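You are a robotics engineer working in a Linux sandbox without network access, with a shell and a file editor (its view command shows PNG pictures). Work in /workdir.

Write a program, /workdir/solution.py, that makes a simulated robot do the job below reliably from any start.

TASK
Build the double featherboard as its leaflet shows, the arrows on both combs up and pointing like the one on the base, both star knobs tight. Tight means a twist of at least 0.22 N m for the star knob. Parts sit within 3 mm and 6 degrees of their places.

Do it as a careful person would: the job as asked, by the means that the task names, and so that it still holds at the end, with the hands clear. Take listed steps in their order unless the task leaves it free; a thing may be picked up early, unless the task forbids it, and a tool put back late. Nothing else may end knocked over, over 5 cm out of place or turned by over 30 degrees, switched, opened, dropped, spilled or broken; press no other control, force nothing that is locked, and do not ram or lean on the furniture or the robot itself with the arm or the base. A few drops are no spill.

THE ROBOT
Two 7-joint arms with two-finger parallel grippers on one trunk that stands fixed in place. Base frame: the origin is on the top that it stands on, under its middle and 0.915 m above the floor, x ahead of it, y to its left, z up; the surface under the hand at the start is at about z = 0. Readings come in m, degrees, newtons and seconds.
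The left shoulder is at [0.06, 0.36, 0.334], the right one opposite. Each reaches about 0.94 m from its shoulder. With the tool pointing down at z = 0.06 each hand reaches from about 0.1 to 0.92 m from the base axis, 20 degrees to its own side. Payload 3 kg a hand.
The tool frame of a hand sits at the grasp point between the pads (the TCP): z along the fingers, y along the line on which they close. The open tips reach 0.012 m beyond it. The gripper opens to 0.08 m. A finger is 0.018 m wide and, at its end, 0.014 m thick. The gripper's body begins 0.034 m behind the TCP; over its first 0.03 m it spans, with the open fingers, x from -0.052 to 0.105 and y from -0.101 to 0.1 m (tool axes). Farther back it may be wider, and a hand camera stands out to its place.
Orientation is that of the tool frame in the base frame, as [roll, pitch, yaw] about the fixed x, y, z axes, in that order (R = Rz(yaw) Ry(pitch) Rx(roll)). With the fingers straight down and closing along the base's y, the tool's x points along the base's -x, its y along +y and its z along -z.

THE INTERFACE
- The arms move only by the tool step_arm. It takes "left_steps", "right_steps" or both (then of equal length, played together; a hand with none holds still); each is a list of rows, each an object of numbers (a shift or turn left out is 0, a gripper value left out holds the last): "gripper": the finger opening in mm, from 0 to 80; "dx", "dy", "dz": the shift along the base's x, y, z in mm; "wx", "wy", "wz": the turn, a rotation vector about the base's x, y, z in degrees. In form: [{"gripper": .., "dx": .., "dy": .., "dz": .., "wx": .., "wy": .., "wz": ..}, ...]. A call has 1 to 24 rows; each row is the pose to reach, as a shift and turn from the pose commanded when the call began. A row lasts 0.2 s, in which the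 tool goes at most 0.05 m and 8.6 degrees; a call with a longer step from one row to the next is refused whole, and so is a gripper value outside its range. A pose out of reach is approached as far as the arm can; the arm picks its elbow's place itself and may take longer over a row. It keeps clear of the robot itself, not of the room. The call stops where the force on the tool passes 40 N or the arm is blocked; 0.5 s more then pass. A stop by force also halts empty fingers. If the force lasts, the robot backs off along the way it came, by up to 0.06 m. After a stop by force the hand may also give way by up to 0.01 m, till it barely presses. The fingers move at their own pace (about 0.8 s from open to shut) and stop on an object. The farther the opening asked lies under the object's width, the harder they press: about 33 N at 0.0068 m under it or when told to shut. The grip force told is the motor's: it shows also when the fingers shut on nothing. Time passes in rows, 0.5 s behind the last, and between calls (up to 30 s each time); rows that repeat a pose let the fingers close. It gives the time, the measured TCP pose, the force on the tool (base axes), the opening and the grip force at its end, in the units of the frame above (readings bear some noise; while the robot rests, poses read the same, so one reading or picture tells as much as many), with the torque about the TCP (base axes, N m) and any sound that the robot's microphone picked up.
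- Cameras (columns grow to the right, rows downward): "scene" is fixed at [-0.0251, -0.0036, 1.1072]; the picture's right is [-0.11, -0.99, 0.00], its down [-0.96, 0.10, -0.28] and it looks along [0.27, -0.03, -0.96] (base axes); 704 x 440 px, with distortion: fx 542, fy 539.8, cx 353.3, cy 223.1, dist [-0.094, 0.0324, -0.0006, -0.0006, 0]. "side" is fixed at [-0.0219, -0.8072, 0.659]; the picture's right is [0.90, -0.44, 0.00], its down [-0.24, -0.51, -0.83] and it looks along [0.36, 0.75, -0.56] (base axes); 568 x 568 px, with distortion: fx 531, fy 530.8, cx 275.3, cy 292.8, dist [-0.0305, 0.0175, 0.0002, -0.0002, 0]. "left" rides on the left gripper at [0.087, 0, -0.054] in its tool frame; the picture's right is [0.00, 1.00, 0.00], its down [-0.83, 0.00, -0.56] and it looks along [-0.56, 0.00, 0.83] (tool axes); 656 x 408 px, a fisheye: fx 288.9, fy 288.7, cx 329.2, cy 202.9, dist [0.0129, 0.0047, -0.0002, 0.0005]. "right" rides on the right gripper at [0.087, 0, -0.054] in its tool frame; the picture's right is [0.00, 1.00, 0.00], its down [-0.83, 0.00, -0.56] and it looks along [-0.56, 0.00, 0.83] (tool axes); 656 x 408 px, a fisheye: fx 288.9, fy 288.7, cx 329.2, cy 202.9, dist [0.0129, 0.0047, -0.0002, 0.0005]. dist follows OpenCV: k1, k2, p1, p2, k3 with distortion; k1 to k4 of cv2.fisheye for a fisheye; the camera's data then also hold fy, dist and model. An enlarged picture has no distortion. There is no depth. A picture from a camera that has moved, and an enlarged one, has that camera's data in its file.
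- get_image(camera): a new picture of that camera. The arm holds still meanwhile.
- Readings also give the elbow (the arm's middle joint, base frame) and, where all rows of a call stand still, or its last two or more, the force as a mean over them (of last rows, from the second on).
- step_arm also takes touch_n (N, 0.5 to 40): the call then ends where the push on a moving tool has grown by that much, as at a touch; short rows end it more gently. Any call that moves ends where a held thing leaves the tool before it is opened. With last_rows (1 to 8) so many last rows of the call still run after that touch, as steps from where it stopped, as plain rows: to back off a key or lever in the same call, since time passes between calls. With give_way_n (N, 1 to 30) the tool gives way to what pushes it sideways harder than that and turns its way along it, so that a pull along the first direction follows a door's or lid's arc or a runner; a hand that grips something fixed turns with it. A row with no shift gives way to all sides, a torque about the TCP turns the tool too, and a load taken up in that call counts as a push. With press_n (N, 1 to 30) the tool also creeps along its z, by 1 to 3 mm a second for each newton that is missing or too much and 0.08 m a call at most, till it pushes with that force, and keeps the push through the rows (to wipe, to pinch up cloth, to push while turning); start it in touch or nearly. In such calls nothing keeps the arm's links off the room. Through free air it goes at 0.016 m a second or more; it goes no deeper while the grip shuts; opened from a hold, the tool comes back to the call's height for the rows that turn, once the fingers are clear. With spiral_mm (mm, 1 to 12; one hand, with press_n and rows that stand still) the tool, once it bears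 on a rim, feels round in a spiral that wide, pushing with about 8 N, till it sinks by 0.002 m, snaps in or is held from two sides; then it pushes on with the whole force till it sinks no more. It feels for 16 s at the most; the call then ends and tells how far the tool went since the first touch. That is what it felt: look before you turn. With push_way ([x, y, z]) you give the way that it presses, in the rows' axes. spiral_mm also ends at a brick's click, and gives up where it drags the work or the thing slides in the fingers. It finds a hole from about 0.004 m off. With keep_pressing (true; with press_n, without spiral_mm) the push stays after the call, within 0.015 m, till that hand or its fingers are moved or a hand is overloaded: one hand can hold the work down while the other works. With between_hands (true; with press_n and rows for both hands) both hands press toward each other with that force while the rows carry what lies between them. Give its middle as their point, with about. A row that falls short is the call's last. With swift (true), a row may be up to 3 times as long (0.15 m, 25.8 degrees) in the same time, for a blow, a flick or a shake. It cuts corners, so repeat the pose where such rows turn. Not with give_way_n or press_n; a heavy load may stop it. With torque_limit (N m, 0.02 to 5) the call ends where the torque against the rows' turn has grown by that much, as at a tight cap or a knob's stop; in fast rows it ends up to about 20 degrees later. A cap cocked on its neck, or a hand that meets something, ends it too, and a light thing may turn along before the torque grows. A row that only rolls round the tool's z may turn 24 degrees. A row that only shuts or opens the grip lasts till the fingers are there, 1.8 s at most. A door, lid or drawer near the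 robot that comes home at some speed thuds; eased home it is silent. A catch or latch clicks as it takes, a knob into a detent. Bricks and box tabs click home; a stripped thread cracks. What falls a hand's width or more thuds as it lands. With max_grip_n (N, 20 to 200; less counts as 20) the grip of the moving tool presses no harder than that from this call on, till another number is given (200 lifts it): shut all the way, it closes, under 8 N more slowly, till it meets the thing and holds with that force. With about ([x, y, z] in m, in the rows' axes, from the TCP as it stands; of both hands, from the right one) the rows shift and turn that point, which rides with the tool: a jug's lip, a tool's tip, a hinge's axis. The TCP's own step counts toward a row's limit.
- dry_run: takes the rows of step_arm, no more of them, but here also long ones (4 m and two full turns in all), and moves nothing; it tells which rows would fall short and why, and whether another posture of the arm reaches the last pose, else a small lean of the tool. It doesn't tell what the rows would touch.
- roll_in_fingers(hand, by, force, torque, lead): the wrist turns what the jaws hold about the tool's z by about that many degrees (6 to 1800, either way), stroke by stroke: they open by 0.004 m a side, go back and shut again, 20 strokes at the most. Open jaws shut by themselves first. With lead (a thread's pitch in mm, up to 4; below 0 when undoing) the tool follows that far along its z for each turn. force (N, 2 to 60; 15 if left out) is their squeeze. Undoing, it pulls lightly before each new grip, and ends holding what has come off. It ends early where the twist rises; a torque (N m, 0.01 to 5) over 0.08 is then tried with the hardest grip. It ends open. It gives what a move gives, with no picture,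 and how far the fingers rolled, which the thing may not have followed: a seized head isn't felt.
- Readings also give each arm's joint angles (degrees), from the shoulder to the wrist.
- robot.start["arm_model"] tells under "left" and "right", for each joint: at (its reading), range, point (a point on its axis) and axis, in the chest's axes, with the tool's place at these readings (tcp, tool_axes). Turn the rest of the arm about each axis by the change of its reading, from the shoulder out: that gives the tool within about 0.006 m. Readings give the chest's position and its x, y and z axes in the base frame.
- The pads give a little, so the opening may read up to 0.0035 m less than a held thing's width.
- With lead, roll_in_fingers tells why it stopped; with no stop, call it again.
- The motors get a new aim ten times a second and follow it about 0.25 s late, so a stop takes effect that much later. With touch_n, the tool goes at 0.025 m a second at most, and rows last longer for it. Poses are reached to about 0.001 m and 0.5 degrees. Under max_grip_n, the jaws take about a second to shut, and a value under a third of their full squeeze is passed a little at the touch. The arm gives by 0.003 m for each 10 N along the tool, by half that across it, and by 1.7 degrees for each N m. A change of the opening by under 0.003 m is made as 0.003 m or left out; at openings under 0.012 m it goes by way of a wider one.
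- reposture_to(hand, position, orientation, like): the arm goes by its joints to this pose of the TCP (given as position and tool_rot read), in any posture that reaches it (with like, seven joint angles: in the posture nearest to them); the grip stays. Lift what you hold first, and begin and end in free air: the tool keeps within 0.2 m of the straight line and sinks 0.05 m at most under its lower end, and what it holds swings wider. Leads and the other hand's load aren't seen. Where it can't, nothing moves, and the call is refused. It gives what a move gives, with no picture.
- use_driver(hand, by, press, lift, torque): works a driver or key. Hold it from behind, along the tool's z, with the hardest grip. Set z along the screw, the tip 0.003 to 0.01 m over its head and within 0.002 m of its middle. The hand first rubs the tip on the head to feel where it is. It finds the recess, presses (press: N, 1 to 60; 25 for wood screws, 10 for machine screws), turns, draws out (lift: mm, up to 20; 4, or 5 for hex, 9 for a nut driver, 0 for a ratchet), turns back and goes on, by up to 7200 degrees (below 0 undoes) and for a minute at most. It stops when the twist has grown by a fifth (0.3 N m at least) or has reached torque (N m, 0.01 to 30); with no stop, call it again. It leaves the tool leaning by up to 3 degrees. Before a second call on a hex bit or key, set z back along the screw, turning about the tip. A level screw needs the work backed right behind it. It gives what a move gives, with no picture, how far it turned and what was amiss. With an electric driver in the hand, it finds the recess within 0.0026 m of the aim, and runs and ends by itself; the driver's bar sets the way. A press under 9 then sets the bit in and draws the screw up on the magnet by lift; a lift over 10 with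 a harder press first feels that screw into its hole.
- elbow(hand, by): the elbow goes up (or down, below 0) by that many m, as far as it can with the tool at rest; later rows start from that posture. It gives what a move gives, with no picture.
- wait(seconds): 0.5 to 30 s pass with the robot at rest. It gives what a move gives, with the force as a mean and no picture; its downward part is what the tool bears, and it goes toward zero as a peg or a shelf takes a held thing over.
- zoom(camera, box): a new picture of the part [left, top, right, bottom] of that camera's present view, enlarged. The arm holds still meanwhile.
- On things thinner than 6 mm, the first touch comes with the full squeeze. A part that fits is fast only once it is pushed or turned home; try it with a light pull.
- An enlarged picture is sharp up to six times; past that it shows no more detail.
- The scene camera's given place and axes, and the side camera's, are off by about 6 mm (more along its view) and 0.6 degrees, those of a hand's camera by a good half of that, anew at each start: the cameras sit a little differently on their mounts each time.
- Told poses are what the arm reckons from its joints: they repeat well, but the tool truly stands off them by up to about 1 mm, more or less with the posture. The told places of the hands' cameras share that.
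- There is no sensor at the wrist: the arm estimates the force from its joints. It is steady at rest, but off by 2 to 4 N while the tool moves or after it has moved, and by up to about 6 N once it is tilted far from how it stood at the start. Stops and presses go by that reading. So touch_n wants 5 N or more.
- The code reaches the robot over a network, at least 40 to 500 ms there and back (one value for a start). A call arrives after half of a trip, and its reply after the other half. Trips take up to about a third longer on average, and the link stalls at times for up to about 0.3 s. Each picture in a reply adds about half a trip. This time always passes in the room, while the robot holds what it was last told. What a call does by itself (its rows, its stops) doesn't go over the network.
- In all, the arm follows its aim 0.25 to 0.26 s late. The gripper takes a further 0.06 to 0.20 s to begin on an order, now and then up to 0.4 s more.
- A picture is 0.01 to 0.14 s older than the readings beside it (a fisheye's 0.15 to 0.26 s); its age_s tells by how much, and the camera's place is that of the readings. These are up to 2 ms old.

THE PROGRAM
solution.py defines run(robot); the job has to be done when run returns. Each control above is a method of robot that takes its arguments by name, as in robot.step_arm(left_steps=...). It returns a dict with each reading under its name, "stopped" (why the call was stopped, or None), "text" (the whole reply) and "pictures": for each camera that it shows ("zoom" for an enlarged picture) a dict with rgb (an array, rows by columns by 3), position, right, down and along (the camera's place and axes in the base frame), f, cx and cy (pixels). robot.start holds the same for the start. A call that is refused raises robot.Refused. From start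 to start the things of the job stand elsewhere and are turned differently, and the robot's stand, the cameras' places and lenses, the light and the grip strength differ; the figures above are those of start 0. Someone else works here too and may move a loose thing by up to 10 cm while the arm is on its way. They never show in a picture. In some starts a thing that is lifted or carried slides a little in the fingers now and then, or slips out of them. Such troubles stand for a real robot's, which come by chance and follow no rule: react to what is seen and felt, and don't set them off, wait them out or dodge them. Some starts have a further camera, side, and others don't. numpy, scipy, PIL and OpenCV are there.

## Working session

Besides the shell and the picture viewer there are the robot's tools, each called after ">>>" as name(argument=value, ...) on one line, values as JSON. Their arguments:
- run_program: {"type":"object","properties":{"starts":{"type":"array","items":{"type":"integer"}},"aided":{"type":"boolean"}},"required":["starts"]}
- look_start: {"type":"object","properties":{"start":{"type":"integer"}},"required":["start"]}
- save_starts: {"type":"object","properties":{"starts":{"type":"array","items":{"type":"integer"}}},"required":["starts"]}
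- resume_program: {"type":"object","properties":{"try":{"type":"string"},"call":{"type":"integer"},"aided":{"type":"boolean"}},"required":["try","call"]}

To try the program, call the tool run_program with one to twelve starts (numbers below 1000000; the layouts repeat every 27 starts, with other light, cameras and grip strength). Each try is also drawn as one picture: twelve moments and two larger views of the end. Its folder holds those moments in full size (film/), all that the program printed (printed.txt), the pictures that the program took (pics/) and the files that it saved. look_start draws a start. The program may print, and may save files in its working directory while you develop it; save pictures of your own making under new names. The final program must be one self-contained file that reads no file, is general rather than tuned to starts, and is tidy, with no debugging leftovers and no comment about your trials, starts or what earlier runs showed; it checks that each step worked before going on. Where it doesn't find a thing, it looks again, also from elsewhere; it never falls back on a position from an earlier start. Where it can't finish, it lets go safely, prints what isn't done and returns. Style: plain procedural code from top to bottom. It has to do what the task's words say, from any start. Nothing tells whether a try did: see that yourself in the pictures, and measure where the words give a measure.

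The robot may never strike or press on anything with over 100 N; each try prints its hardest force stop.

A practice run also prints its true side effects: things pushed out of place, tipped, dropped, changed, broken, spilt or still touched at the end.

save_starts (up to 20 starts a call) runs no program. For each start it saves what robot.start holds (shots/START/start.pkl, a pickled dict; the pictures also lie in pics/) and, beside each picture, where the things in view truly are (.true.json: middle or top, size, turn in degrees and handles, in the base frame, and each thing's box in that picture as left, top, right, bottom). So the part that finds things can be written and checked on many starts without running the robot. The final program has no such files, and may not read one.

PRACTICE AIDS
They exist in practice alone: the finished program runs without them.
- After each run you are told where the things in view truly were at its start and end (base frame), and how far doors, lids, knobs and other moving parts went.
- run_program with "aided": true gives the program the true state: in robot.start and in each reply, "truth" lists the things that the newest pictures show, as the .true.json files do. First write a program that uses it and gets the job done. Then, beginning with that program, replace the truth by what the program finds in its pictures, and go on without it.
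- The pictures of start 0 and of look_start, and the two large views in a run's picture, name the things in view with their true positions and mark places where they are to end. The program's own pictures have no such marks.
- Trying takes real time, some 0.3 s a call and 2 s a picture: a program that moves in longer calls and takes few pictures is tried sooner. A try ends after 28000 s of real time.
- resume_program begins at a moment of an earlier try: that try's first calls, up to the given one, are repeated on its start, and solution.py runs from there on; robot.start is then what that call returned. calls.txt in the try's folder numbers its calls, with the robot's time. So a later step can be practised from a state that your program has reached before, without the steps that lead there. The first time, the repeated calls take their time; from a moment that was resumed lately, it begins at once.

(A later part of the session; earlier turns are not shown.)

```bash
cd /workdir; cat src/a_head.py src/a_zdbg.py src/b_arm.py
```

```text
"""Builds the double featherboard: comb, two spacers, comb, two washers, two star knobs."""
import itertools
from types import SimpleNamespace as Record

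import cv2
import numpy as np
from scipy import ndimage
from scipy.spatial.transform import Rotation

HANDS = ("left", "right")
UP = np.array([0.0, 0.0, 1.0])

# What the program knows at the moment: the robot, its last reply and the things it has seen.
now = Record()


class Trouble(Exception):
    """A step did not go as planned."""


class Refusal(Trouble):
    """The robot did not take a call."""


class DeadEnd(Exception):
    """The job cannot be finished."""


# ---------------------------------------------------------------- geometry

def turn(axis, degrees):
    return Rotation.from_rotvec(unit(axis) * np.radians(degrees)).as_matrix()


def unit(v):
    v = np.asarray(v, float)
    return v / np.maximum(np.linalg.norm(v, axis=-1, keepdims=True), 1e-12)


def pose(position=(0, 0, 0), axes=np.eye(3)):
    T = np.eye(4)
    T[:3, :3], T[:3, 3] = axes, position
    return T


def inverse(T):
    return pose(-T[:3, :3].T @ T[:3, 3], T[:3, :3].T)


def apply(T, points):
    return np.asarray(points, float) @ T[:3, :3].T + T[:3, 3]


def shifted(T, by):
    return pose(T[:3, 3] + by, T[:3, :3])


def nudge(step):
    """The pose for a small step: three shifts, then a rotation vector in radians."""
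    return pose(step[:3], Rotation.from_rotvec(step[3:]).as_matrix())


def angle(a, b):
    return np.degrees(np.arccos(np.clip(unit(a) @ unit(b), -1, 1)))


def heading(v):
    return np.degrees(np.arctan2(v[1], v[0]))


def turn_between(a, b):
    """By how many degrees two poses are turned against each other."""
    return np.degrees(Rotation.from_matrix(a[:3, :3] @ b[:3, :3].T).magnitude())


def is_close(a, b):
    return np.linalg.norm(a[:3, 3] - b[:3, 3]) < 0.03 and turn_between(a, b) < 32


def upright(axes):
    """These axes, turned by the shortest way till their z points up."""
    return turn(np.cross(axes[:, 2], UP) + [1e-9, 0, 0], angle(axes[:, 2], UP)) @ axes


def tool_axes(yaw, lean=0.0):
    """Fingers down. At yaw 0 the camera is on the robot's side; a lean above 0 lowers it."""
    return turn(UP, yaw) @ np.diag([-1.0, 1.0, -1.0]) @ turn([0, 1, 0], -lean)


def block(centre, size, axes=np.eye(3)):
    return pose(centre, axes), np.asarray(size, float) / 2


def distance_to_blocks(points, blocks):
    """For each point, its distance to the nearest block (below 0 inside one)."""
    least = np.full(points.shape[:-1], 9.0)
    for T, half in blocks:
        d = np.abs((points - T[:3, 3]) @ T[:3, :3]) - half
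        outside = np.sqrt((np.maximum(d, 0) ** 2).sum(-1))
        least = np.minimum(least, outside + np.minimum(d.max(-1), 0))
    return least

import sys, time, pickle  #DBG
np.set_printoptions(precision=4, suppress=True, linewidth=200)  #DBG
def dbg(*a):  #DBG
    print(f"[{now.reply['time_s']:.0f}]", *[np.round(x, 4 if np.abs(x).max() < 0.7 and x.size == 3 and False else (1 if np.abs(x).max() > 0.7 else 4)) if isinstance(x, np.ndarray) else x for x in a])  #DBG
def draw(view, items, name):  #DBG
    now.drawn = getattr(now, 'drawn', 0) + 1  #DBG
    im = np.clip(255 * (view.image / np.percentile(view.image, 99.5)) ** 0.8, 0, 255).astype(np.uint8)[:, :, ::-1].copy()  #DBG
    for kind, T, others in items:  #DBG
        for u in visible_edges(view, kind, T, others)[1]: cv2.circle(im, tuple(u.round().astype(int)), 1, (0, 0, 255), -1)  #DBG
    cv2.imwrite(f"v{now.drawn:03d}_{now.reply['time_s']:.0f}_{name}.jpg", im)  #DBG
    pickle.dump(dict(picture=view.picture, items=items, mount=now.mount, board=now.board, things=now.things, fitted=now.fitted, held=now.held, colour=now.board_colour, reply={k: v for k, v in now.reply.items() if k != 'pictures'}, centre=on_plane(view, [view.half, view.half], middle_of(items[0][0], items[0][1]), view.T[:3, 2]), reach=view.half * view.grain, grain=view.grain), open(f"v{now.drawn:03d}_{now.reply['time_s']:.0f}_{name}.pkl", 'wb'))  #DBG
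def watch_comb(hand):  #DBG
    B, place = base_pose(), PLACES[3]  #DBG
    others = [t for t in known() if t.kind != 'comb' or t.T[2, 3] < 0.05]  #DBG
    view = view_of(hand, apply(B, [0.014, 0, 0.057]), 0.095)  #DBG
    fits = [refine([view], 'comb', B @ T, [5, 2, 1, 1, 4, 4], B[:3, :3], searches=(12, 8, 5, 3, 2, 2), others=others) for T in sittings(place)]  #DBG
    merit, T = max(((support(view, 'comb', T, others), inverse(B) @ T) for T in fits), key=lambda fit: fit[0])  #DBG
    dbg('watch', f'{merit:.2f}', 1000 * (T[:3, 3] - [0, 0, TOP_COMB]), 'tilt', round(angle(T[:3, 2], UP), 1), 'yaw', round(heading(T[:3, 0]), 1))  #DBG

# ---------------------------------------------------------------- the arms

SHOULDER = {"left": np.array([0.06, 0.36, 0.334]), "right": np.array([0.06, -0.36, 0.334])}
MIRROR = {"left": -1.0, "right": 1.0}
JOINT_LOW = np.array([-164.0, -99, -164, 6, -164, -33, -209])
JOINT_HIGH = np.array([164.0, 99, 164, 174, 164, 179, 119])
JOINT_WEIGHT = np.array([1.0, 1.0, 0.8, 1.0, 0.7, 0.7, 0.3])
UPPER_ARM = np.array([0.0825, 0, 0.316])
FOREARM = np.array([-0.0825, 0, 0.384])
WRIST = np.array([-0.088, 0, 0.207])
FINGERTIP, WIDEST = 0.012, 0.08

# Balls that cover the links: frame, x, y, z, radius. The first six stay near the shoulder.
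LINK_BALLS = np.array(
    [[0, 0, y, 0, 0.07] for y in (-0.065, 0.065)]
    + [[1, 0, 0, z, 0.07] for z in (0.06, 0.13, 0.2)] + [[1, 0.03, 0, 0.26, 0.075]]
    + [[2, 0, y, 0, 0.068] for y in (-0.055, 0.055)]
    + [[2, -0.05, 0, 0.05, 0.08], [2, -0.0825, 0, 0.11, 0.07], [2, -0.0825, 0, 0.17, 0.07]]
    + [[3, 0, y, z, 0.055] for y in (-0.06, 0.06) for z in (-0.15, -0.075, 0)]
    + [[4, 0, 0, 0, 0.06], [4, -0.045, 0, 0, 0.06], [4, -0.088, 0, -0.025, 0.058], [4, -0.088, 0, 0.03, 0.058]])
PALM = np.array([[0, 0, -0.125, 0.048]])


def hand_balls(opening):
    """Balls that cover the gripper, in the tool frame: x, y, z, radius."""
    balls = [[0, 0, -0.125, 0.048], [0.05, 0, -0.085, 0.012], [-0.041, 0, -0.072, 0.017]]
    balls += [[0.092, y, -0.066, 0.017] for y in (-0.007, 0.007)]
    balls += [[x, y, -0.05, 0.005] for x in (-0.048, -0.035) for y in (-0.012, 0, 0.012)]
    balls += [[x, y, -0.125, 0.024] for x in (-0.02, 0.02) for y in (-0.068, 0.068)]
    balls += [[0, y, z, r] for y in (-0.072, -0.036, 0, 0.036, 0.072) for z, r in ((-0.085, 0.03), (-0.06, 0.027))]
    balls += [[x, y, -0.043, 0.009] for x in (-0.011, 0.011) for y in np.linspace(-0.092, 0.092, 11)]
    for side in (-1, 1):
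        balls += [[x, side * (opening / 2 + y), z, 0.003] for x in (-0.006, 0.006)
                  for y in (0.003, 0.011) for z in (-0.003, FINGERTIP - 0.003)]
        balls += [[0, side * (opening / 2 + 0.013), -0.012, 0.009], [0, side * (opening / 2 + 0.018), -0.026, 0.011]]
    return np.array(balls)


def about_z(a):
    c, s, o = np.cos(a), np.sin(a), np.zeros_like(a)
    return np.stack([c, -s, o, s, c, o, o, o, o + 1], -1).reshape(-1, 3, 3)


def about_y(a):
    c, s, o = np.cos(a), np.sin(a), np.zeros_like(a)
    return np.stack([c, o, s, o, o + 1, o, -s, o, c], -1).reshape(-1, 3, 3)


def link_frames(hand, postures):
    """Origins and axes of shoulder, upper arm, elbow, forearm, wrist and tool for each posture."""
    q, m = np.radians(np.atleast_2d(postures)), MIRROR[hand]
    R0 = about_z(m * q[:, 0])
    R1 = R0 @ about_y(q[:, 1]) @ about_z(m * q[:, 2])
    R2 = R1 @ about_y(q[:, 3])
    R3 = R2 @ about_z(m * q[:, 4])
    R4 = R3 @ about_y(q[:, 5])
    R5 = R4 @ about_z(m * q[:, 6])
    shoulder = np.tile(SHOULDER[hand], (len(q), 1))
    elbow = shoulder + R1 @ UPPER_ARM
    wrist = elbow + R2 @ FOREARM
    return (np.stack([shoulder, shoulder, elbow, wrist, wrist, wrist + R4 @ WRIST], 1),
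            np.stack([R0, R1, R2, R3, R4, R5], 1))


def tool_at(hand, posture):
    origins, axes = link_frames(hand, posture)
    return pose(origins[0, 5], axes[0, 5])


def postures_for(hand, T, margin=3.0, step=1.5):
    """All postures that put the tool at T, solved in closed form for each angle of the last joint."""
    m = MIRROR[hand]
    q7 = np.radians(np.arange(JOINT_LOW[6], JOINT_HIGH[6], step))
    R4 = T[:3, :3] @ about_z(-m * q7)
    reach = T[:3, 3] - R4 @ WRIST - SHOULDER[hand]
    a, b = np.linalg.norm(UPPER_ARM), np.linalg.norm(FOREARM)
    bend = ((reach ** 2).sum(1) - a * a - b * b) / (2 * a * b)
    q4 = np.arccos(np.clip(bend, -1, 1)) + np.arcsin(UPPER_ARM[0] / a) - np.arcsin(FOREARM[0] / b)
    in_forearm = about_y(-q4) @ UPPER_ARM + FOREARM
    in_wrist = np.einsum("nji,nj->ni", R4, reach)
    sine = -in_wrist[:, 1] / in_forearm[:, 0]
    ok = (np.abs(bend) < 0.97) & (np.abs(sine) < 1)
    q7, q4, in_forearm, in_wrist, sine, R4 = (v[ok] for v in (q7, q4, in_forearm, in_wrist, sine, R4))
    found = []
    for q5 in (np.arcsin(sine), np.pi - np.arcsin(sine)):
        q6 = np.arctan2(np.cos(q5) * in_forearm[:, 0], in_forearm[:, 2]) - np.arctan2(in_wrist[:, 0], in_wrist[:, 2])
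        R1 = R4 @ about_y(-q6) @ about_z(-q5) @ about_y(-q4)
        for s in (1, -1):
            q1 = np.arctan2(s * R1[:, 1, 2], s * R1[:, 0, 2])
            q2 = s * np.arccos(np.clip(R1[:, 2, 2], -1, 1))
            q3 = np.arctan2(s * R1[:, 2, 1], -s * R1[:, 2, 0])
            found.append(np.stack([m * q1, q2, m * q3, q4, m * q5, q6, q7], 1))
    middle = (JOINT_LOW + JOINT_HIGH) / 2
    q = (np.degrees(np.concatenate(found)) - middle + 180) % 360 - 180 + middle
    return q[((q > JOINT_LOW + margin) & (q < JOINT_HIGH - margin)).all(1)]


def arm_balls(hand, postures, tool_balls):
    """Centres (posture, ball, xyz) and radii of the balls on the links, then of those on the tool."""
    origins, axes = link_frames(hand, postures)
    balls = np.vstack([LINK_BALLS, np.c_[np.full(len(tool_balls), 5), tool_balls]])
    frame = balls[:, 0].astype(int)
    return origins[:, frame] + np.einsum("nbij,bj->nbi", axes[:, frame], balls[:, 1:4]), balls[:, 4]


def other(hand):
    return HANDS[1 - HANDS.index(hand)]


def column_gap(hand, points):
    """Distance from points to the space round an arm's column that the robot does not go into."""
    aside = np.linalg.norm(points[..., :2] - SHOULDER[hand][:2], axis=-1)
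    return np.hypot(aside, np.maximum(points[..., 2] - 0.35, 0)) - np.interp(points[..., 2], [0.14, 0.25], [0.104, 0.112])


def ball_gaps(centres, their_centres, their_radii):
    """For each centre, its distance to the nearest of those balls."""
    square = (centres ** 2).sum(-1)[..., None] + (their_centres ** 2).sum(-1) - 2 * centres @ their_centres.T
    return (np.sqrt(np.maximum(square, 0)) - their_radii).min(-1)


def arm_cover(hand, posture):
    """Centres and radii of the balls that cover an arm in that posture, with its hand as it is."""
    centres, radii = arm_balls(hand, posture, tool_cover(hand))
    return centres[0], radii


def arm_clearance(hand, postures, tool_balls, blocks, other_arm=None):
    """For each posture, the room that its links and that its tool have, as two arrays."""
    centres, radii = arm_balls(hand, postures, tool_balls)
    gap = np.minimum(distance_to_blocks(centres, blocks), column_gap(other(hand), centres))
    n = len(LINK_BALLS)
    gap[:, 11:] = np.minimum(gap[:, 11:], column_gap(hand, centres[:, 11:]))
    if other_arm is not None:
        gap = np.minimum(gap, ball_gaps(centres, *other_arm) - 0.025)
    own = np.linalg.norm(centres[:, n:, None] - centres[:, None, :6], axis=-1) - radii[:6]
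    gap[:, n:] = np.minimum(gap[:, n:], own.min(-1))
    gap -= radii
    return gap[:, :n].min(1), gap[:, n:].min(1)


def tool_clearance(poses, tool_balls, blocks):
    """For each pose, the room that the tool has there."""
    centres = np.array([apply(T, tool_balls[:, :3]) for T in poses])
    gap = np.minimum(distance_to_blocks(centres, blocks), np.minimum(*(column_gap(hand, centres) for hand in HANDS)))
    return (gap - tool_balls[:, 3]).min(1)


def posture_cost(hand, postures):
    """Low for easy postures: the elbow high, the wrist unflipped, the joints far from their limits."""
    slack = np.minimum(postures - JOINT_LOW, JOINT_HIGH - postures)
    elbow = link_frames(hand, postures)[0][:, 2]
    return (4 * np.maximum(0, 15 - slack).sum(1) + 600 * np.maximum(0, 0.58 - elbow[:, 2])
            + 0.25 * np.abs(postures[:, [0, 2, 4]]).sum(1))


def joint_distance(a, b):
    return np.linalg.norm((a - b) * JOINT_WEIGHT, axis=-1)


def best_posture(hand, stations, blocks, near, other_arm=None):
    """The easiest posture at the first pose from which the arm can go on through the further ones.

    Returns its cost and the posture, or None if there is none.
    """
    chain = [postures_for(hand, stations[0])]
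    for T in stations[1:]:
        further = postures_for(hand, T, margin=2.0)
        if not len(further) or not len(chain[0]):
            return None
        apart = joint_distance(chain[-1][:, None], further[None])
        chain.append(further[apart.argmin(1)])
        chain = [q[apart.min(1) < 40] for q in chain]
    if not len(chain[0]):
        return None
    change = joint_distance(chain[0], near)
    cost = np.mean([posture_cost(hand, q) for q in chain], 0)
    cost += 2.0 * change - 70 if is_close(tool_at(hand, near), stations[0]) else 0.4 * change
    order = np.argsort(cost)
    for batch in (order[:24:4], order[24::8]):
        if len(batch):
            links, wrist = arm_clearance(hand, np.concatenate([q[batch] for q in chain]), PALM, blocks, other_arm)
            room = np.minimum(links, wrist + 0.01).reshape(len(chain), -1).min(0)
            total = np.where(room > 0.012, cost[batch] + 2000 * np.maximum(0, 0.04 - room), np.inf)
            if np.isfinite(total.min()):
                return total.min(), chain[0][batch[total.argmin()]]
    return None


# ---------------------------------------------------------------- moving

def command(name, **arguments):
    """Calls the robot and sees to it that the hands still have what they held. Returns why it stopped early, or None."""
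    try:
        now.reply = getattr(now.robot, name)(**arguments)
    except now.robot.Refused as refusal:
        raise Refusal(f"{name} was refused: {refusal}")
    if now.reply['time_s'] > 2000: raise SystemExit('too long')  #DBG
    if now.reply['stopped'] and 'as much as was asked' not in now.reply['stopped']: dbg('STOP', name, now.reply['stopped'][:150])  #DBG
    for hand, grip in now.held.items():
        if grip and opening(hand) < grip.width - 0.007:
            now.held[hand], now.spot = None, apply(tool(hand) @ grip.T, SHAPES[grip.kind].middle)
            raise Trouble(f"a {grip.kind} slipped out of the {hand} hand")
    return now.reply["stopped"]


def play(hand, rows, **options):
    """Plays rows with one hand. Returns why they stopped early, or None."""
    return command("step_arm", **{hand + "_steps": rows}, **options)


def joints(hand):
    return np.array(now.reply[hand + "_joint angles"], float)


def tool(hand):
    axes = Rotation.from_euler("xyz", now.reply[hand + "_tool_rot"], degrees=True).as_matrix()
    return pose(now.reply[hand + "_position"], axes)


def opening(hand):
    return now.reply[hand + "_opening"]


def twist(hand):
    return now.reply[hand + "_torque"][2]


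def cover_with(grip):
    cover = SHAPES[grip.kind].balls
    return np.vstack([hand_balls(grip.width), np.c_[apply(grip.T, cover[:, :3]), cover[:, 3]]])


def tool_cover(hand):
    """Balls that cover the gripper and what it holds."""
    return cover_with(now.held[hand]) if now.held[hand] else hand_balls(opening(hand))


def leg_is_free(hand, a, b, balls, blocks, other_arm, ends):
    """Whether the straight way between two postures is clear; near the ends it may be as tight as there."""
    way = np.linspace(a, b, int(joint_distance(a, b) / 2.5) + 3)
    links, tool_gap = arm_clearance(hand, way, balls, blocks, other_arm)
    tcp = link_frames(hand, way)[0][:, 5]
    need_links, need_tool = np.full(len(way), 0.015), np.full(len(way), 0.025)
    for posture, link_room, tool_room in ends:
        away = joint_distance(way, posture)
        need_links = np.minimum(need_links, link_room - 0.003 + 0.0002 * away)
        need_tool = np.minimum(need_tool, tool_room - 0.002 + 0.0004 * away)
    return (links > need_links).all() and (tool_gap > need_tool).all() and tcp[:, 2].max() < 0.62


def raised(hand, posture, by):
    options = postures_for(hand, shifted(tool_at(hand, posture), by))
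    return options[[joint_distance(options, posture).argmin()]] if len(options) else np.empty((0, 7))


def plan_way(hand, goal):
    """Postures that lead from the present one to the goal, found by growing a tree from each end."""
    start, around = joints(hand), (tool_cover(hand), obstacles(), arm_cover(other(hand), joints(other(hand))))
    ends = [(q, *(gap[0] for gap in arm_clearance(hand, q, *around))) for q in (start, goal)]
    if min(ends[1][1:]) < 0.002:
        raise Trouble(f"the {hand} arm has no room where it is to go")

    def free(a, b):
        return leg_is_free(hand, a, b, *around, ends)

    if free(start, goal):
        return [goal]
    trees = [[[start]], [[goal]]]
    tries = [(side, q) for lift in (0.05, 0.1, 0.18) for side in (0, 1) for q in raised(hand, trees[side][0][0], lift * UP)]
    for k in range(400):
        spread = (12 + k / 8) / JOINT_WEIGHT ** 0.5
        q = start + (goal - start) * now.random.random() + now.random.normal(size=7) * spread
        tries.append((k % 2, np.clip(q, JOINT_LOW + 5, JOINT_HIGH - 5)))
    for side, q in tries:
        if min(gap[0] for gap in arm_clearance(hand, q, *around)) < 0.015:
            continue
        branch = min(trees[side], key=lambda way: joint_distance(way[-1], q))
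        if not free(branch[-1], q):
            continue
        trees[side].append(branch + [q])
        for meeting in sorted(trees[1 - side], key=lambda way: joint_distance(way[-1], q))[:3]:
            if free(q, meeting[-1]):
                way = (branch + [q] + meeting[::-1])[::1 - 2 * side]
                short = [0]
                while short[-1] < len(way) - 1:
                    i = short[-1]
                    short.append(next(j for j in range(len(way) - 1, i, -1) if j == i + 1 or free(way[i], way[j])))
                return [way[i] for i in short[1:]]
    raise Trouble(f"the {hand} arm finds no clear way")


def split_leg(hand, a, b):
    """Cuts a leg into pieces in which the tool stays near the straight line and hardly sinks."""
    tcp = link_frames(hand, np.linspace(a, b, 11))[0][:, 5]
    stray = np.linalg.norm(tcp - np.linspace(tcp[0], tcp[-1], 11), axis=1).max()
    sink = min(tcp[0, 2], tcp[-1, 2]) - tcp[:, 2].min()
    if stray < 0.1 and sink < 0.025:
        return [b]
    return split_leg(hand, a, (a + b) / 2) + split_leg(hand, (a + b) / 2, b)


def reposture(hand, posture):
    """Goes by the joints to a posture; a way that the robot refuses as a whole is taken in halves."""
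    T, start = tool_at(hand, posture), joints(hand)
    angles = Rotation.from_matrix(T[:3, :3]).as_euler("xyz", degrees=True)
    try:
        stopped = command("reposture_to", hand=hand, position=T[:3, 3].tolist(), orientation=angles.tolist(), like=posture.tolist())
    except Refusal:
        if joint_distance(start, posture) < 12:
            raise
        reposture(hand, (start + posture) / 2)
        reposture(hand, posture)
    else:
        if stopped:
            raise Trouble(stopped)


def follow_way(hand, posture):
    if joint_distance(joints(hand), posture) > 1:
        for goal in plan_way(hand, posture):
            for q in split_leg(hand, joints(hand), goal):
                reposture(hand, q)


def arms_gap(hand, way, other_posture):
    """How near an arm that goes through these postures comes to the other one."""
    centres, radii = arm_balls(hand, way, tool_cover(hand))
    return (ball_gaps(centres, *arm_cover(other(hand), other_posture)) - radii).min()


def park(hand, others_way=None):
    """Puts the hand high up on its own side, clear of the postures that the other arm is to go through."""
    blocks, side, options = obstacles(), -MIRROR[hand], []
    way = joints(other(hand)) if others_way is None else others_way
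    for z, y, x in itertools.product((0.36, 0.5), (0.42, 0.54, 0.66, 0.33), (0.42, 0.33)):
        T = pose([x, side * y, z], tool_axes(side * 60 * (y > 0.6)))
        found = tool_clearance([T], tool_cover(hand), blocks)[0] > 0.03 and best_posture(hand, [T], blocks, joints(hand))
        if found:
            options.append((arms_gap(other(hand), way, found[1]), found[1]))
            if options[-1][0] > 0.08:
                break
    if not options:
        raise Trouble(f"there is no room to park the {hand} arm")
    follow_way(hand, max(options, key=lambda option: option[0])[1])


def travel(hand, posture):
    """Takes the arm through free air to a posture; the other arm makes room if it holds nothing."""
    way = np.linspace(joints(hand), posture, 12)
    if not now.held[other(hand)] and arms_gap(hand, way, joints(other(hand))) < 0.07:
        park(other(hand), way)
    follow_way(hand, posture)


def slide(hand, T, stride=0.02, rest=0, **options):
    """Moves the tool to T on a straight line. Returns why it stopped early, or None."""
    while True:
        here = tool(hand)
        shift = T[:3, 3] - here[:3, 3]
        spin = Rotation.from_matrix(T[:3, :3] @ here[:3, :3].T).as_rotvec(degrees=True)
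        count = int(max(np.linalg.norm(shift) / stride, np.linalg.norm(spin) / 6)) + 1
        shares = [min(1.0, k / count) for k in range(1, count + rest + 1)][:24]
        rows = [dict(zip(("dx", "dy", "dz", "wx", "wy", "wz"), (np.r_[1000 * shift, spin] * s).tolist())) for s in shares]
        stopped = play(hand, rows, **options)
        if stopped or count <= 24:
            return stopped or ("the arm fell short" if np.linalg.norm(tool(hand)[:3, 3] - T[:3, 3]) > 0.005 else None)


def glide(hand, T, **options):
    """Moves the tool to T on a straight line on which nothing should stop it."""
    stopped = slide(hand, T, **options)
    if stopped:
        raise Trouble(stopped)


def roll(hand, degrees):
    """Turns a hand that points down about its own axis, anticlockwise as seen from above."""
    count = int(abs(degrees) / 20) + 1
    stopped = play(hand, [{"wz": float(degrees * k / count)} for k in range(1, count + 1)])
    if stopped:
        raise Trouble(stopped)


def set_grip(hand, width, force=200):
    if width == 0 or abs(min(width, WIDEST) - opening(hand)) > 0.002:
        play(hand, [{"gripper": 1000 * float(min(width, WIDEST))}], max_grip_n=force)
```

```bash
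cd /workdir; cat src/c_shapes.py src/d_see.py src/e_room.py src/f_look.py
```

```text
# ---------------------------------------------------------------- the parts
# A shape is a table of edge points: place, direction, the normals of the two faces that meet
# there, and whether the edge is sharp (a smooth one shows only on the outline). Sizes in mm.

def edge_rows(a, b, normal_1, normal_2, sharp, spacing):
    count = max(1, round(np.linalg.norm(b - a) / spacing))
    places = a + (b - a) * ((np.arange(count) + 0.5) / count)[:, None]
    return np.c_[places / 1000, np.tile(np.r_[unit(b - a), normal_1, normal_2, sharp], (count, 1))]


def loft(rings, spacing, sharp_rings=None):
    """Edges of a solid given by anticlockwise polygons (z, corners), from the bottom up."""
    rings = [np.c_[corners, np.full(len(corners), z)] for z, corners in rings]
    sides = [unit(np.cross(np.roll(low, -1, 0) - low, high - low)) for low, high in zip(rings, rings[1:])]
    faces = [np.tile(-UP, (len(rings[0]), 1))] + sides + [np.tile(UP, (len(rings[0]), 1))]
    rows = []
    for k, ring in enumerate(rings):
        for i in range(len(ring)):
            sharp = sharp_rings is None or k in sharp_rings
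            rows.append(edge_rows(ring[i], ring[(i + 1) % len(ring)], faces[k][i], faces[k + 1][i], sharp, spacing))
            if k < len(sides):
                corner = sides[k][i - 1] @ sides[k][i] < 0.6
                rows.append(edge_rows(ring[i], rings[k + 1][i], sides[k][i - 1], sides[k][i], corner, spacing))
    return np.vstack(rows)


def marking(corners, z, facing, spacing, closed=True):
    """Edges of a figure on a flat face: a printed arrow, or the rim of a hole."""
    ring = np.c_[corners, np.full(len(corners), z)]
    pairs = zip(ring if closed else ring[:-1], np.roll(ring, -1, 0))
    return np.vstack([edge_rows(a, b, facing * UP, facing * UP, True, spacing) for a, b in pairs])


def circle(radius, count=48, lobes=0.0, y=0.0):
    a = 2 * np.pi * np.arange(count) / count
    return (radius + lobes * np.cos(6 * a))[:, None] * np.c_[np.cos(a), np.sin(a)] + [0, y]


def rectangle(x0, x1, y0, y1):
    return np.array([[x0, y0], [x1, y0], [x1, y1], [x0, y1]], float)


def arrow(x, length, head=17.5, width=7.0, shaft=2.0):
    tail, neck = length / 2, head - length / 2
    return np.array([[-shaft, tail], [-shaft, neck], [-width, neck], [0, -tail], [width, neck], [shaft, neck], [shaft, tail]]) + [x, 0]


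def mm_block(x0, x1, y0, y1, z0, z1):
    low, high = np.array([x0, y0, z0]) / 1000, np.array([x1, y1, z1]) / 1000
    return block((low + high) / 2, high - low)


def shape(edges, middle, slabs=(), rounds=(), blocks=None, balls=()):
    """Slabs and rounds (y, radius, lobes, z0, z1) hide edges; the arms avoid the blocks; balls cover it when held."""
    edges, middle = np.vstack(edges), np.array(middle) / 1000
    return Record(edges=edges, middle=middle, radius=np.linalg.norm(edges[:, :3] - middle, axis=1).max(),
                                 slabs=slabs, rounds=np.array(rounds, float) / 1000, blocks=blocks or slabs,
                                 balls=np.array(balls, float) / 1000)


STUD_Y, STUD_TOP, PLATE, COMB, SPACER, WASHER, KNOB = 0.045, 0.079, 0.016, 0.014, 0.020, 0.002, 0.024


BASE_ARROW = marking(arrow(-43.1, 46.3, 17.7, 7.15, 2.05), 16, 1, 1.5)


def base_shape():
    """Its origin lies on the board midway between the studs; its arrow points along -y."""
    edges = [loft([(0, rectangle(-60, 14, -84.3, 84.3)), (15, rectangle(-60, 14, -84.3, 84.3)),
                   (16, rectangle(-59, 13, -83.3, 83.3))], 3, sharp_rings=[]), BASE_ARROW]
    edges += [loft([(16, circle(3.95, 24, y=y)), (76.9, circle(3.95, 24, y=y)), (78.8, circle(2.5, 24, y=y))], 2, [])
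              for y in (-45, 45)]
    plate = mm_block(-60, 14, -84.3, 84.3, 0, 16)
    return shape(edges, [-23, 0, 16], [plate], [[y, 4, 0, 0, 78] for y in (-45, 45)],
                 [plate] + [mm_block(-4, 4, y - 4, y + 4, 0, 79) for y in (-45, 45)])


def comb_shape():
    """Its origin lies on the plain face midway between the slots; feathers along +x, arrow along -y."""
    outline = np.array([[-13.5, -75], [13.5, -75], [13.5, -61.5], [42.5, -76.5], [42.5, 60], [13.5, 75], [-13.5, 75]])
    edges = [loft([(0, outline), (14, outline)], 3)]
    edges += [marking(rectangle(-8, 8, y - 4.6, y + 4.6), z, facing, 1.5) for y in (-45, 45) for z, facing in ((0, -1), (14, 1))]
    edges.append(marking(arrow(0.4, 46.2), 14, 1, 1.5))
    balls = [[x, y, 7, 9] for x in (-5, 14.5, 34) for y in np.linspace(-68, 68, 7)]
    return shape(edges, [14.5, 0, 7], [mm_block(-13.5, 13.5, -75, 75, 0, 14), mm_block(13.5, 42.5, -62, 60, 0, 14)],
                 blocks=[mm_block(-13.5, 42.5, -76.5, 75, 0, 14)], balls=balls)


def ring_shape(radius, bore, height):
    edges = [loft([(0, circle(radius)), (height, circle(radius))], 1.5),
             marking(circle(bore, 24), 0, -1, 1.5), marking(circle(bore, 24), height, 1, 1.5)]
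    return shape(edges, [0, 0, height / 2], rounds=[[0, radius, 0, 0, height]],
                 blocks=[mm_block(-radius, radius, -radius, radius, 0, height)], balls=[[0, 0, height / 2, radius]])


def knob_shape():
    """Its origin lies at the mouth of its thread; one lobe points along +x."""
    rim, inset = circle(17.9, 72, 2.15), circle(16.0, 72, 2.1)
    edges = [loft([(12, inset), (13.2, rim), (21.9, rim), (24, inset)], 1.5, [0, 3]),
             loft([(0, circle(9.6)), (12, circle(9.6))], 1.5, [0]), marking(circle(4.0, 24), 0, -1, 1.5)]
    return shape(edges, [0, 0, 12], rounds=[[0, 9.6, 0, 0, 12], [0, 17.6, 2.15, 13, 23]],
                 blocks=[mm_block(-19, 19, -19, 19, 0, 24)], balls=[[0, 0, 15, 19]])


def board_shape():
    outline = rectangle(-155, 155, -380, 380)
    return shape([loft([(0, outline), (12, outline)], 5)], [0, 0, 12], [mm_block(-155, 155, -380, 380, 0, 12)])


def pads_shape():
    """The edges of the dark finger pads, fully open, as the hand's camera sees them. Its origin is the TCP."""
    lines = np.array([[[8.7, 42, 10.7], [8.7, 48.5, 10.7]], [[8.7, 49.8, 9], [8.7, 49.9, -3]],
                      [[7, 48.7, -4.7], [-6.5, 48.7, -4.7]], [[-8.6, 48, -4.7], [-8.6, 42, -4.7]]])
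    facing = unit([1, 0, -1])
    return shape([edge_rows(a * [1, s, 1], b * [1, s, 1], facing, facing, True, 0.6) for a, b in lines for s in (-1, 1)], [0, 0, 0])


SHAPES = {"base": base_shape(), "comb": comb_shape(), "spacer": ring_shape(11, 4.5, 20),
          "washer": ring_shape(12, 4.4, 2), "knob": knob_shape(), "board": board_shape(), "pads": pads_shape()}


# ---------------------------------------------------------------- pictures

def camera_pose(picture):
    """Where the camera truly is: the told place, mended by what is known of its mount."""
    u, _, vt = np.linalg.svd(np.array([picture["right"], picture["down"], picture["along"]], float).T)
    return pose(picture["position"], u @ vt) @ now.mount[picture["camera"]]


def through_lens(picture, points):
    """Pixels of points given in the camera's frame."""
    x, y, z = np.moveaxis(points, -1, 0)
    if picture.get("model") == "fisheye":
        k, r = picture["dist"], np.hypot(x, y) + 1e-12
        t = np.arctan2(r, z)
        scale = t * (1 + k[0] * t ** 2 + k[1] * t ** 4 + k[2] * t ** 6 + k[3] * t ** 8) / r
        a, b = x * scale, y * scale
    else:
        a, b = x / np.maximum(z, 1e-6), y / np.maximum(z, 1e-6)
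        if "dist" in picture:
            k1, k2, p1, p2, k3 = picture["dist"]
            r2 = np.minimum(a * a + b * b, 2.0)
            scale = 1 + k1 * r2 + k2 * r2 ** 2 + k3 * r2 ** 3
            a, b = a * scale + 2 * p1 * a * b + p2 * (r2 + 2 * a * a), b * scale + p1 * (r2 + 2 * b * b) + 2 * p2 * a * b
    return np.stack([picture["f"] * a + picture["cx"], picture.get("fy", picture["f"]) * b + picture["cy"]], -1)


def pixels(picture, points):
    return through_lens(picture, apply(inverse(camera_pose(picture)), points))


def sample(image, uv):
    uv = uv.astype(np.float32)
    return cv2.remap(image, uv[..., 0], uv[..., 1], cv2.INTER_LINEAR, borderMode=cv2.BORDER_REPLICATE)


def in_picture(picture, uv, border=3):
    height, width = picture["rgb"].shape[:2]
    inside = ((uv > border) & (uv < np.array([width, height]) - border - 1)).all(-1)
    if picture.get("model") == "fisheye":
        inside &= np.hypot(uv[..., 0] - picture["cx"], uv[..., 1] - picture["cy"]) < 1.08 * picture["f"]
    return inside


def make_view(picture, centre, reach, grain, level=False):
    """What lies within reach of centre, redrawn as by a plain camera with pixels of that grain (m) there.

    That camera is aimed at centre; for a level view it looks straight down, so that the scale is the same all over.
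    """
    C = camera_pose(picture)
    z = -UP if level else unit(centre - C[:3, 3])
    x = unit(np.cross(-np.eye(3)[0] if level else C[:3, 1], z))
    aim = np.array([x, np.cross(z, x), z]).T
    target, half = (centre - C[:3, 3]) @ aim / grain, int(reach / grain)
    across = np.arange(-half, half + 1.0)
    rays = np.stack(np.broadcast_arrays(across[None], across[:, None], 0.0), -1) + target
    uv = through_lens(picture, rays @ aim.T @ C[:3, :3])
    stretch = np.linalg.norm(uv[half, half + 1] - uv[half, half])
    image = cv2.GaussianBlur(picture["rgb"].astype(np.float32), (0, 0), max(0.6, 0.8 * stretch))
    image, valid = sample(image, uv), in_picture(picture, uv)
    dx, dy = (cv2.Sobel(image, -1, *d, scale=1 / 8) for d in ((1, 0), (0, 1)))
    energy = (dx * dx + dy * dy).sum(-1)
    noise = np.sqrt(np.percentile(energy[valid], 40)) + 0.05 if valid.any() else 1.0
    field = np.stack([(dx * dx - dy * dy).sum(-1), 2 * (dx * dy).sum(-1)], -1) / (energy + (4 * noise) ** 2)[..., None]
    field = (field * valid[..., None]).astype(np.float32)
    return Record(picture=picture, T=pose(C[:3, 3], aim), f=target[2], origin=half - target[:2], half=half,
                                 grain=grain, image=image, valid=valid, free=valid.copy(), noise=noise, field=field,
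                                 soft=cv2.GaussianBlur(field, (0, 0), 0.8))


def view_pixels(view, points):
    inside = apply(inverse(view.T), points)
    return view.f * inside[..., :2] / inside[..., 2:] + view.origin


def view_rays(view, uv):
    return np.concatenate([uv - view.origin, np.full_like(uv[..., :1], view.f)], -1) @ view.T[:3, :3].T


def on_plane(view, uv, point, normal=UP):
    """Where the rays of these pixels meet the plane through that point."""
    rays = view_rays(view, np.asarray(uv, float))
    return view.T[:3, 3] + rays * ((point - view.T[:3, 3]) @ normal) / (rays @ normal)[..., None]


# ---------------------------------------------------------------- fitting shapes to pictures

def behind_blocks(points, eye, blocks, grow):
    """Which points have a block between themselves and the eye."""
    if not len(blocks):
        return np.zeros(len(points), bool)
    T, half = (np.array(column) for column in zip(*blocks))
    start, half = (points - T[:, None, :3, 3]) @ T[:, :3, :3], half[:, None] + grow
    way = (eye - points) @ T[:, :3, :3] + 1e-12
    near, far = (-half - start) / way, (half - start) / way
    enter, leave = np.minimum(near, far).max(-1), np.maximum(near, far).min(-1)
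    return ((enter < leave) & (leave > 0) & (enter < 1)).any(0)


def behind_shape(points, eye, kind, T, grow):
    """Which points are hidden by a part at pose T."""
    form = SHAPES[kind]
    points, eye = apply(inverse(T), points), apply(inverse(T), eye)
    hidden = behind_blocks(points, eye, form.slabs, grow)
    way = eye - points + 1e-12
    for y, radius, lobes, z0, z1 in form.rounds:
        ends = np.sort((np.array([z0 - grow, z1 + grow]) - points[:, 2:]) / way[:, 2:], 1)
        nearest = -((points[:, :2] - [0, y]) * way[:, :2]).sum(1) / (way[:, :2] ** 2).sum(1)
        span = (radius + lobes) / np.linalg.norm(way[:, :2], axis=1)
        enter = np.maximum(np.maximum(ends[:, 0], 0), nearest - span)
        leave = np.minimum(ends[:, 1], nearest + span)
        on_way = points[:, None, :2] - [0, y] + np.linspace(enter, leave, 9).T[..., None] * way[:, None, :2]
        rim = radius + grow + lobes * np.cos(6 * np.arctan2(on_way[..., 1], on_way[..., 0]))
        hidden |= (enter < leave) & (np.linalg.norm(on_way, axis=-1) < rim).any(1)
    return hidden


def in_view(view, uv):
    at = np.clip(uv.round().astype(int), 0, 2 * view.half)
    return (np.abs(uv - view.half) < view.half - 3).all(1) & view.valid[at[:, 1], at[:, 0]]


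def uncovered(view, points, kind, T, others):
    """Which of these points on a part are hidden neither by the hands nor by other parts."""
    eye = view.T[:3, 3]
    clear = ~behind_blocks(points, eye, in_the_way(view.picture["hiders"], eye, T, kind), 0.0)
    for thing in others:
        if in_the_way(blocks_of([thing]), eye, T, kind):
            clear &= ~behind_shape(points, eye, thing.kind, thing.T, -0.0002)
    return clear


def visible_edges(view, kind, T, others=()):
    """The edge points of a part that this view shows: places, pixels, normals in the picture, the share not hidden."""
    edges, eye = SHAPES[kind].edges, view.T[:3, 3]
    towards = apply(inverse(T), eye) - edges[:, :3]
    front_1, front_2 = (towards * edges[:, 6:9]).sum(1) > 0, (towards * edges[:, 9:12]).sum(1) > 0
    rows = np.flatnonzero((front_1 != front_2) | (front_1 & (edges[:, 12] > 0)))
    points = apply(T, edges[rows, :3])
    uv = view_pixels(view, points)
    along = view_pixels(view, points + 1e-4 * edges[rows, 3:6] @ T[:3, :3].T) - uv
    shown = in_view(view, uv) & (np.linalg.norm(along, axis=1) > 0.3e-4 / view.grain)
    shown = np.flatnonzero(shown & ~behind_shape(points, eye, kind, T, -0.0004))
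    shown = shown[np.unique(uv[shown].round().astype(int) // 3 @ [1, 9999], return_index=True)[1]]
    for part in riders(kind, T):
        shown = shown[~behind_shape(points[shown], eye, part.kind, part.T, 0.0005)]
    whole, shown = len(shown), shown[uncovered(view, points[shown], kind, T, others)]
    return points[shown], uv[shown], unit(along[shown][:, ::-1] * [1, -1]), len(shown) / max(whole, 1)


def in_the_way(blocks, eye, T, kind):
    """Those of the blocks that may stand between the eye and a part."""
    middle = middle_of(kind, T)
    return blocks if behind_blocks(middle[None], eye, blocks, SHAPES[kind].radius)[0] else []


def doubled(normals):
    return np.c_[normals[:, 0] ** 2 - normals[:, 1] ** 2, 2 * normals[:, 0] * normals[:, 1]]


def edge_offsets(view, kind, T, search, others=()):
    """For each visible edge point: its place, the way across it, how far off the picture's edge is, a weight."""
    points, uv, normals, share = visible_edges(view, kind, T, others)
    if len(points) < 6:
        return np.zeros((0, 3)), np.zeros((0, 3)), np.zeros(0), np.zeros(0), 0.0
    steps = np.arange(-search - 2, search + 2.1, 0.5)
    lines = uv[:, None] + steps[None, :, None] * normals[:, None]
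    beside = (normals[:, ::-1] * [1, -1])[:, None]
    strips = [sample(view.image, lines + k * beside) for k in (-1.5, 0, 1.5)]
    profile = sum(strips) / 3
    across = np.linalg.norm(profile[:, 2:] - profile[:, :-2], axis=-1)
    lengthwise = np.linalg.norm(strips[2] - strips[0], axis=-1)[:, 1:-1] / 3
    steps = steps[1:-1]
    peak = (across[:, 1:-1] >= across[:, :-2]) & (across[:, 1:-1] > across[:, 2:])
    quality = across ** 2 / (across ** 2 + 9 * lengthwise ** 2 + (3 * view.noise) ** 2 + (0.012 * profile[:, 1:-1, 1]) ** 2)
    merit = (quality * across ** 0.3 * np.exp(-(steps / search) ** 2))[:, 1:-1] * peak
    i, k = np.arange(len(points)), merit.argmax(1) + 1
    before, top, after = across[i, k - 1], across[i, k], across[i, k + 1]
    offset = steps[k] + 0.25 * np.clip((after - before) / np.maximum(2 * top - before - after, 1e-6), -1, 1)
    depth = (points - view.T[:3, 3]) @ view.T[:3, 2]
    way = np.c_[normals, -((uv - view.origin) * normals).sum(1) / view.f] @ view.T[:3, :3].T
    return points, way, offset * depth / view.f, quality[i, k] * peak.any(1), share


def support(view, kind, T, others=()):
    """How well the picture bears out a part's edges, from 0 to 1, going by the direction in which it does so least."""
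    _, ways, offsets, weights, share = edge_offsets(view, kind, T, 2.0, others)
    if len(offsets) < 20:
        return 0.0
    ways = unit(ways @ view.T[:3, :2]) @ circle(1, 12)[:6].T
    borne = (weights * np.exp(-(offsets / (1.3 * view.grain)) ** 2)) @ ways ** 2 / (ways ** 2).sum(0)
    return borne.min() * min(1.0, share / 0.35, len(offsets) / (70 if kind in LARGE else 20))


def edge_equations(view, kind, T, search, others):
    points, way, offsets, weights, _ = edge_offsets(view, kind, T, search, others)
    weights = weights / (1 + (offsets / (0.35 * search * view.grain)) ** 2) ** 2 / (2 * view.grain) ** 2
    return points, way, offsets, weights


def refine(views, kind, T, slack, frame=np.eye(3), searches=(6, 4, 3, 2, 2), others=(), anchor=None):
    """Moves a part's pose till its edges lie on the pictures' edges.

    slack says how far it may stray from the anchor pose: three shifts (mm), three turns (degrees), in the frame's axes.
    """
    anchor = T if anchor is None else anchor
    stiffness = np.diag(np.r_[np.array(slack[:3]) / 1000, np.radians(slack[3:])] ** -2.0)
    for search in searches:
        middle = middle_of(kind, T)
        strayed = np.r_[(middle - middle_of(kind, anchor)) @ frame,
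                        Rotation.from_matrix(T[:3, :3] @ anchor[:3, :3].T).as_rotvec() @ frame]
        H, b = stiffness.copy(), -stiffness @ strayed
        for view in views:
            points, way, offsets, weights = edge_equations(view, kind, T, search, others)
            J = np.c_[way @ frame, np.cross(points - middle, way) @ frame]
            H, b = H + J.T @ (J * weights[:, None]), b + J.T @ (weights * offsets)
        step = np.linalg.solve(H, b)
        T = pose(middle) @ nudge(np.r_[frame @ step[:3], frame @ step[3:]]) @ pose(-middle) @ T
    return T


def middle_of(kind, T):
    return apply(T, SHAPES[kind].middle)


def slide_match(view, kind, T, within, others=(), normal=UP, landmarks=()):
    """Slides a part's outline over the view, together with those of the landmarks that are fitted on it.

    Returns the best match and the pose, moved in a plane, that gives it.
    """
    _, uv, normals, share = visible_edges(view, kind, T, others)
    if len(uv) < 15 or share < 0.2:
        return 0.0, T
    for part in landmarks:
        _, more_uv, more_normals, _ = visible_edges(view, part.kind, T @ part.T, others)
        uv, normals = np.vstack([uv, more_uv]), np.vstack([normals, more_normals])
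    span = int(within / view.grain)
    at = uv.round().astype(int)
    low = at.min(0)
    stencil = np.zeros((*(at.max(0) - low + 1)[::-1], 2), np.float32)
    np.add.at(stencil, (at[:, 1] - low[1], at[:, 0] - low[0]), doubled(normals) / len(uv))
    corner = np.maximum(low - span, 0)
    region = view.soft[corner[1]:low[1] + stencil.shape[0] + span, corner[0]:low[0] + stencil.shape[1] + span]
    _, best, _, where = cv2.minMaxLoc(cv2.matchTemplate(region, stencil, cv2.TM_CCORR))
    middle = middle_of(kind, T)
    return best, shifted(T, on_plane(view, view_pixels(view, middle) + corner + where - low, middle, normal) - middle)


# ---------------------------------------------------------------- the bench

BOARD_SIZE = np.array([0.31, 0.76, 0.012])
BOARD_TOP = 0.012
WALL_ASIDE = 0.59
RISERS = [(x, -0.235) for x in (-0.09, 0)] + [(x, 0.234 + y) for x in (-0.075, 0.055) for y in (-0.045, 0.045)]


def ground_blocks():
    """The bench top, the kit board and the risers on it."""
    blocks = [block([0, 0, -0.5], [4, 4, 1]), block([0, 0, BOARD_TOP / 2], BOARD_SIZE)]
    blocks += [block([x, y, BOARD_TOP + 0.004], [0.043, 0.012, 0.008]) for x, y in RISERS]
    return [(now.board @ T, half) for T, half in blocks]


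def room_blocks():
    """The space round the kit board that the arms keep out of: walls, leaflets, other gear, the camera's post."""
    lean = turn([0, 1, 0], 36)
    around = [block([0, WALL_ASIDE + 0.5, 1], [4, 1, 3]), block([0.87, 0, 1], [1, 4, 3]),
              block(np.array([0.172, 0.05, 0]) + lean @ [0.05, 0, 0.165], [0.1, 0.94, 0.34], lean),
              block([0.22, -0.53, 0.04], [0.2, 0.17, 0.09]), block([-0.04, -0.75, 0.04], [0.15, 0.4, 0.08]),
              block([0.1, -1.09, 0.09], [0.5, 1.0, 0.18])]
    camera_post = [block([-0.04, 0, 0.6], [0.14, 0.09, 1.2]), block([0, 0, 0.03], [0.15, 0.11, 0.06])]
    return [(now.board @ T, half) for T, half in around] + camera_post


def riders(kind, T):
    """The parts that are fitted on a thing that stands at T."""
    return [Record(kind=part.kind, T=T @ part.T) for part in now.fitted.values() if kind == "base"]


def known(but=None):
    """All parts whose places are known, except those in the hands."""
    things = [thing for thing in now.things if thing is not but]
    return things + [part for thing in things for part in riders(thing.kind, thing.T)]


def blocks_of(things):
    return [(thing.T @ T, half) for thing in things for T, half in SHAPES[thing.kind].blocks]


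def obstacles(but=None):
    return ground_blocks() + room_blocks() + blocks_of(known(but))

# ---------------------------------------------------------------- taking pictures

def hand_hiders(hand):
    """Blocks for the fingers and the gripper's body, which hide things from the cameras."""
    half, T = 500 * opening(hand), tool(hand)
    pieces = [mm_block(-30, 24, -104, 104, -100, -34)]
    for side in (-1, 1):
        for y0, y1, z0, z1 in ((-1, 15.5, -8, 13), (5, 23, -17, -6), (12, 29, -36, -15)):
            pieces.append(mm_block(-11, 11, *sorted((side * (half + y0), side * (half + y1))), z0, z1))
    return [(T @ place, size) for place, size in pieces]


def label(picture, camera):
    return dict(picture, camera=camera, hiders=[piece for hand in HANDS for piece in hand_hiders(hand)])


def photo(camera):
    return label(now.robot.get_image(camera=camera)["pictures"][camera], camera)


def eye(camera):
    """The camera's pose at this moment."""
    first = now.first[camera]
    return tool(camera) @ now.seat[camera] @ now.mount[camera] if camera in HANDS else camera_pose(first)


def close_up(camera, centre, reach):
    """An enlarged picture of what lies within reach of centre."""
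    lens, target = now.first[camera], apply(inverse(eye(camera)), centre)
    across = unit(np.cross([0, 1, 0], target))
    ring = circle(reach, 12)
    uv = through_lens(lens, target + ring[:, :1] * across + ring[:, 1:] * unit(np.cross(target, across)))
    height, width = lens["rgb"].shape[:2]
    low, high = np.maximum(uv.min(0) - 4, 0), np.minimum(uv.max(0) + 4, [width, height])
    if (high - low).min() < 12 or (high - low).max() > 400:
        return photo(camera)
    return label(now.robot.zoom(camera=camera, box=[int(v) for v in (*low, *high)])["pictures"]["zoom"], camera)


def view_of(camera, centre, reach):
    """A view of what lies within reach of centre, about as fine as the camera's enlarged picture."""
    distance = np.linalg.norm(centre - eye(camera)[:3, 3])
    return make_view(close_up(camera, centre, reach), centre, reach, max(reach / 280, distance / 800))


def calibrate(hand, picture):
    """Finds how a hand's camera sits on its mount from where it sees the open fingers. Tells whether it found them."""
    T, C = tool(hand), camera_pose(picture)
    view = make_view(dict(picture, hiders=[]), T[:3, 3], 0.08, 0.0003)
    axes = view.T[:3, :3]
    matches = [slide_match(view, "pads", shifted(T, depth * axes[:, 2]), 0.012, normal=axes[:, 2])
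               for depth in np.linspace(-0.018, 0.018, 25)]
    seen = refine([view], "pads", max(matches, key=lambda match: match[0])[1], [5, 5, 5, 0.3, 0.3, 0.3], axes, (4, 3, 2, 2))
    if support(view, "pads", seen) < 0.6:
        return False
    now.mount[hand] = now.mount[hand] @ inverse(C) @ T @ inverse(seen) @ C
    return True
```

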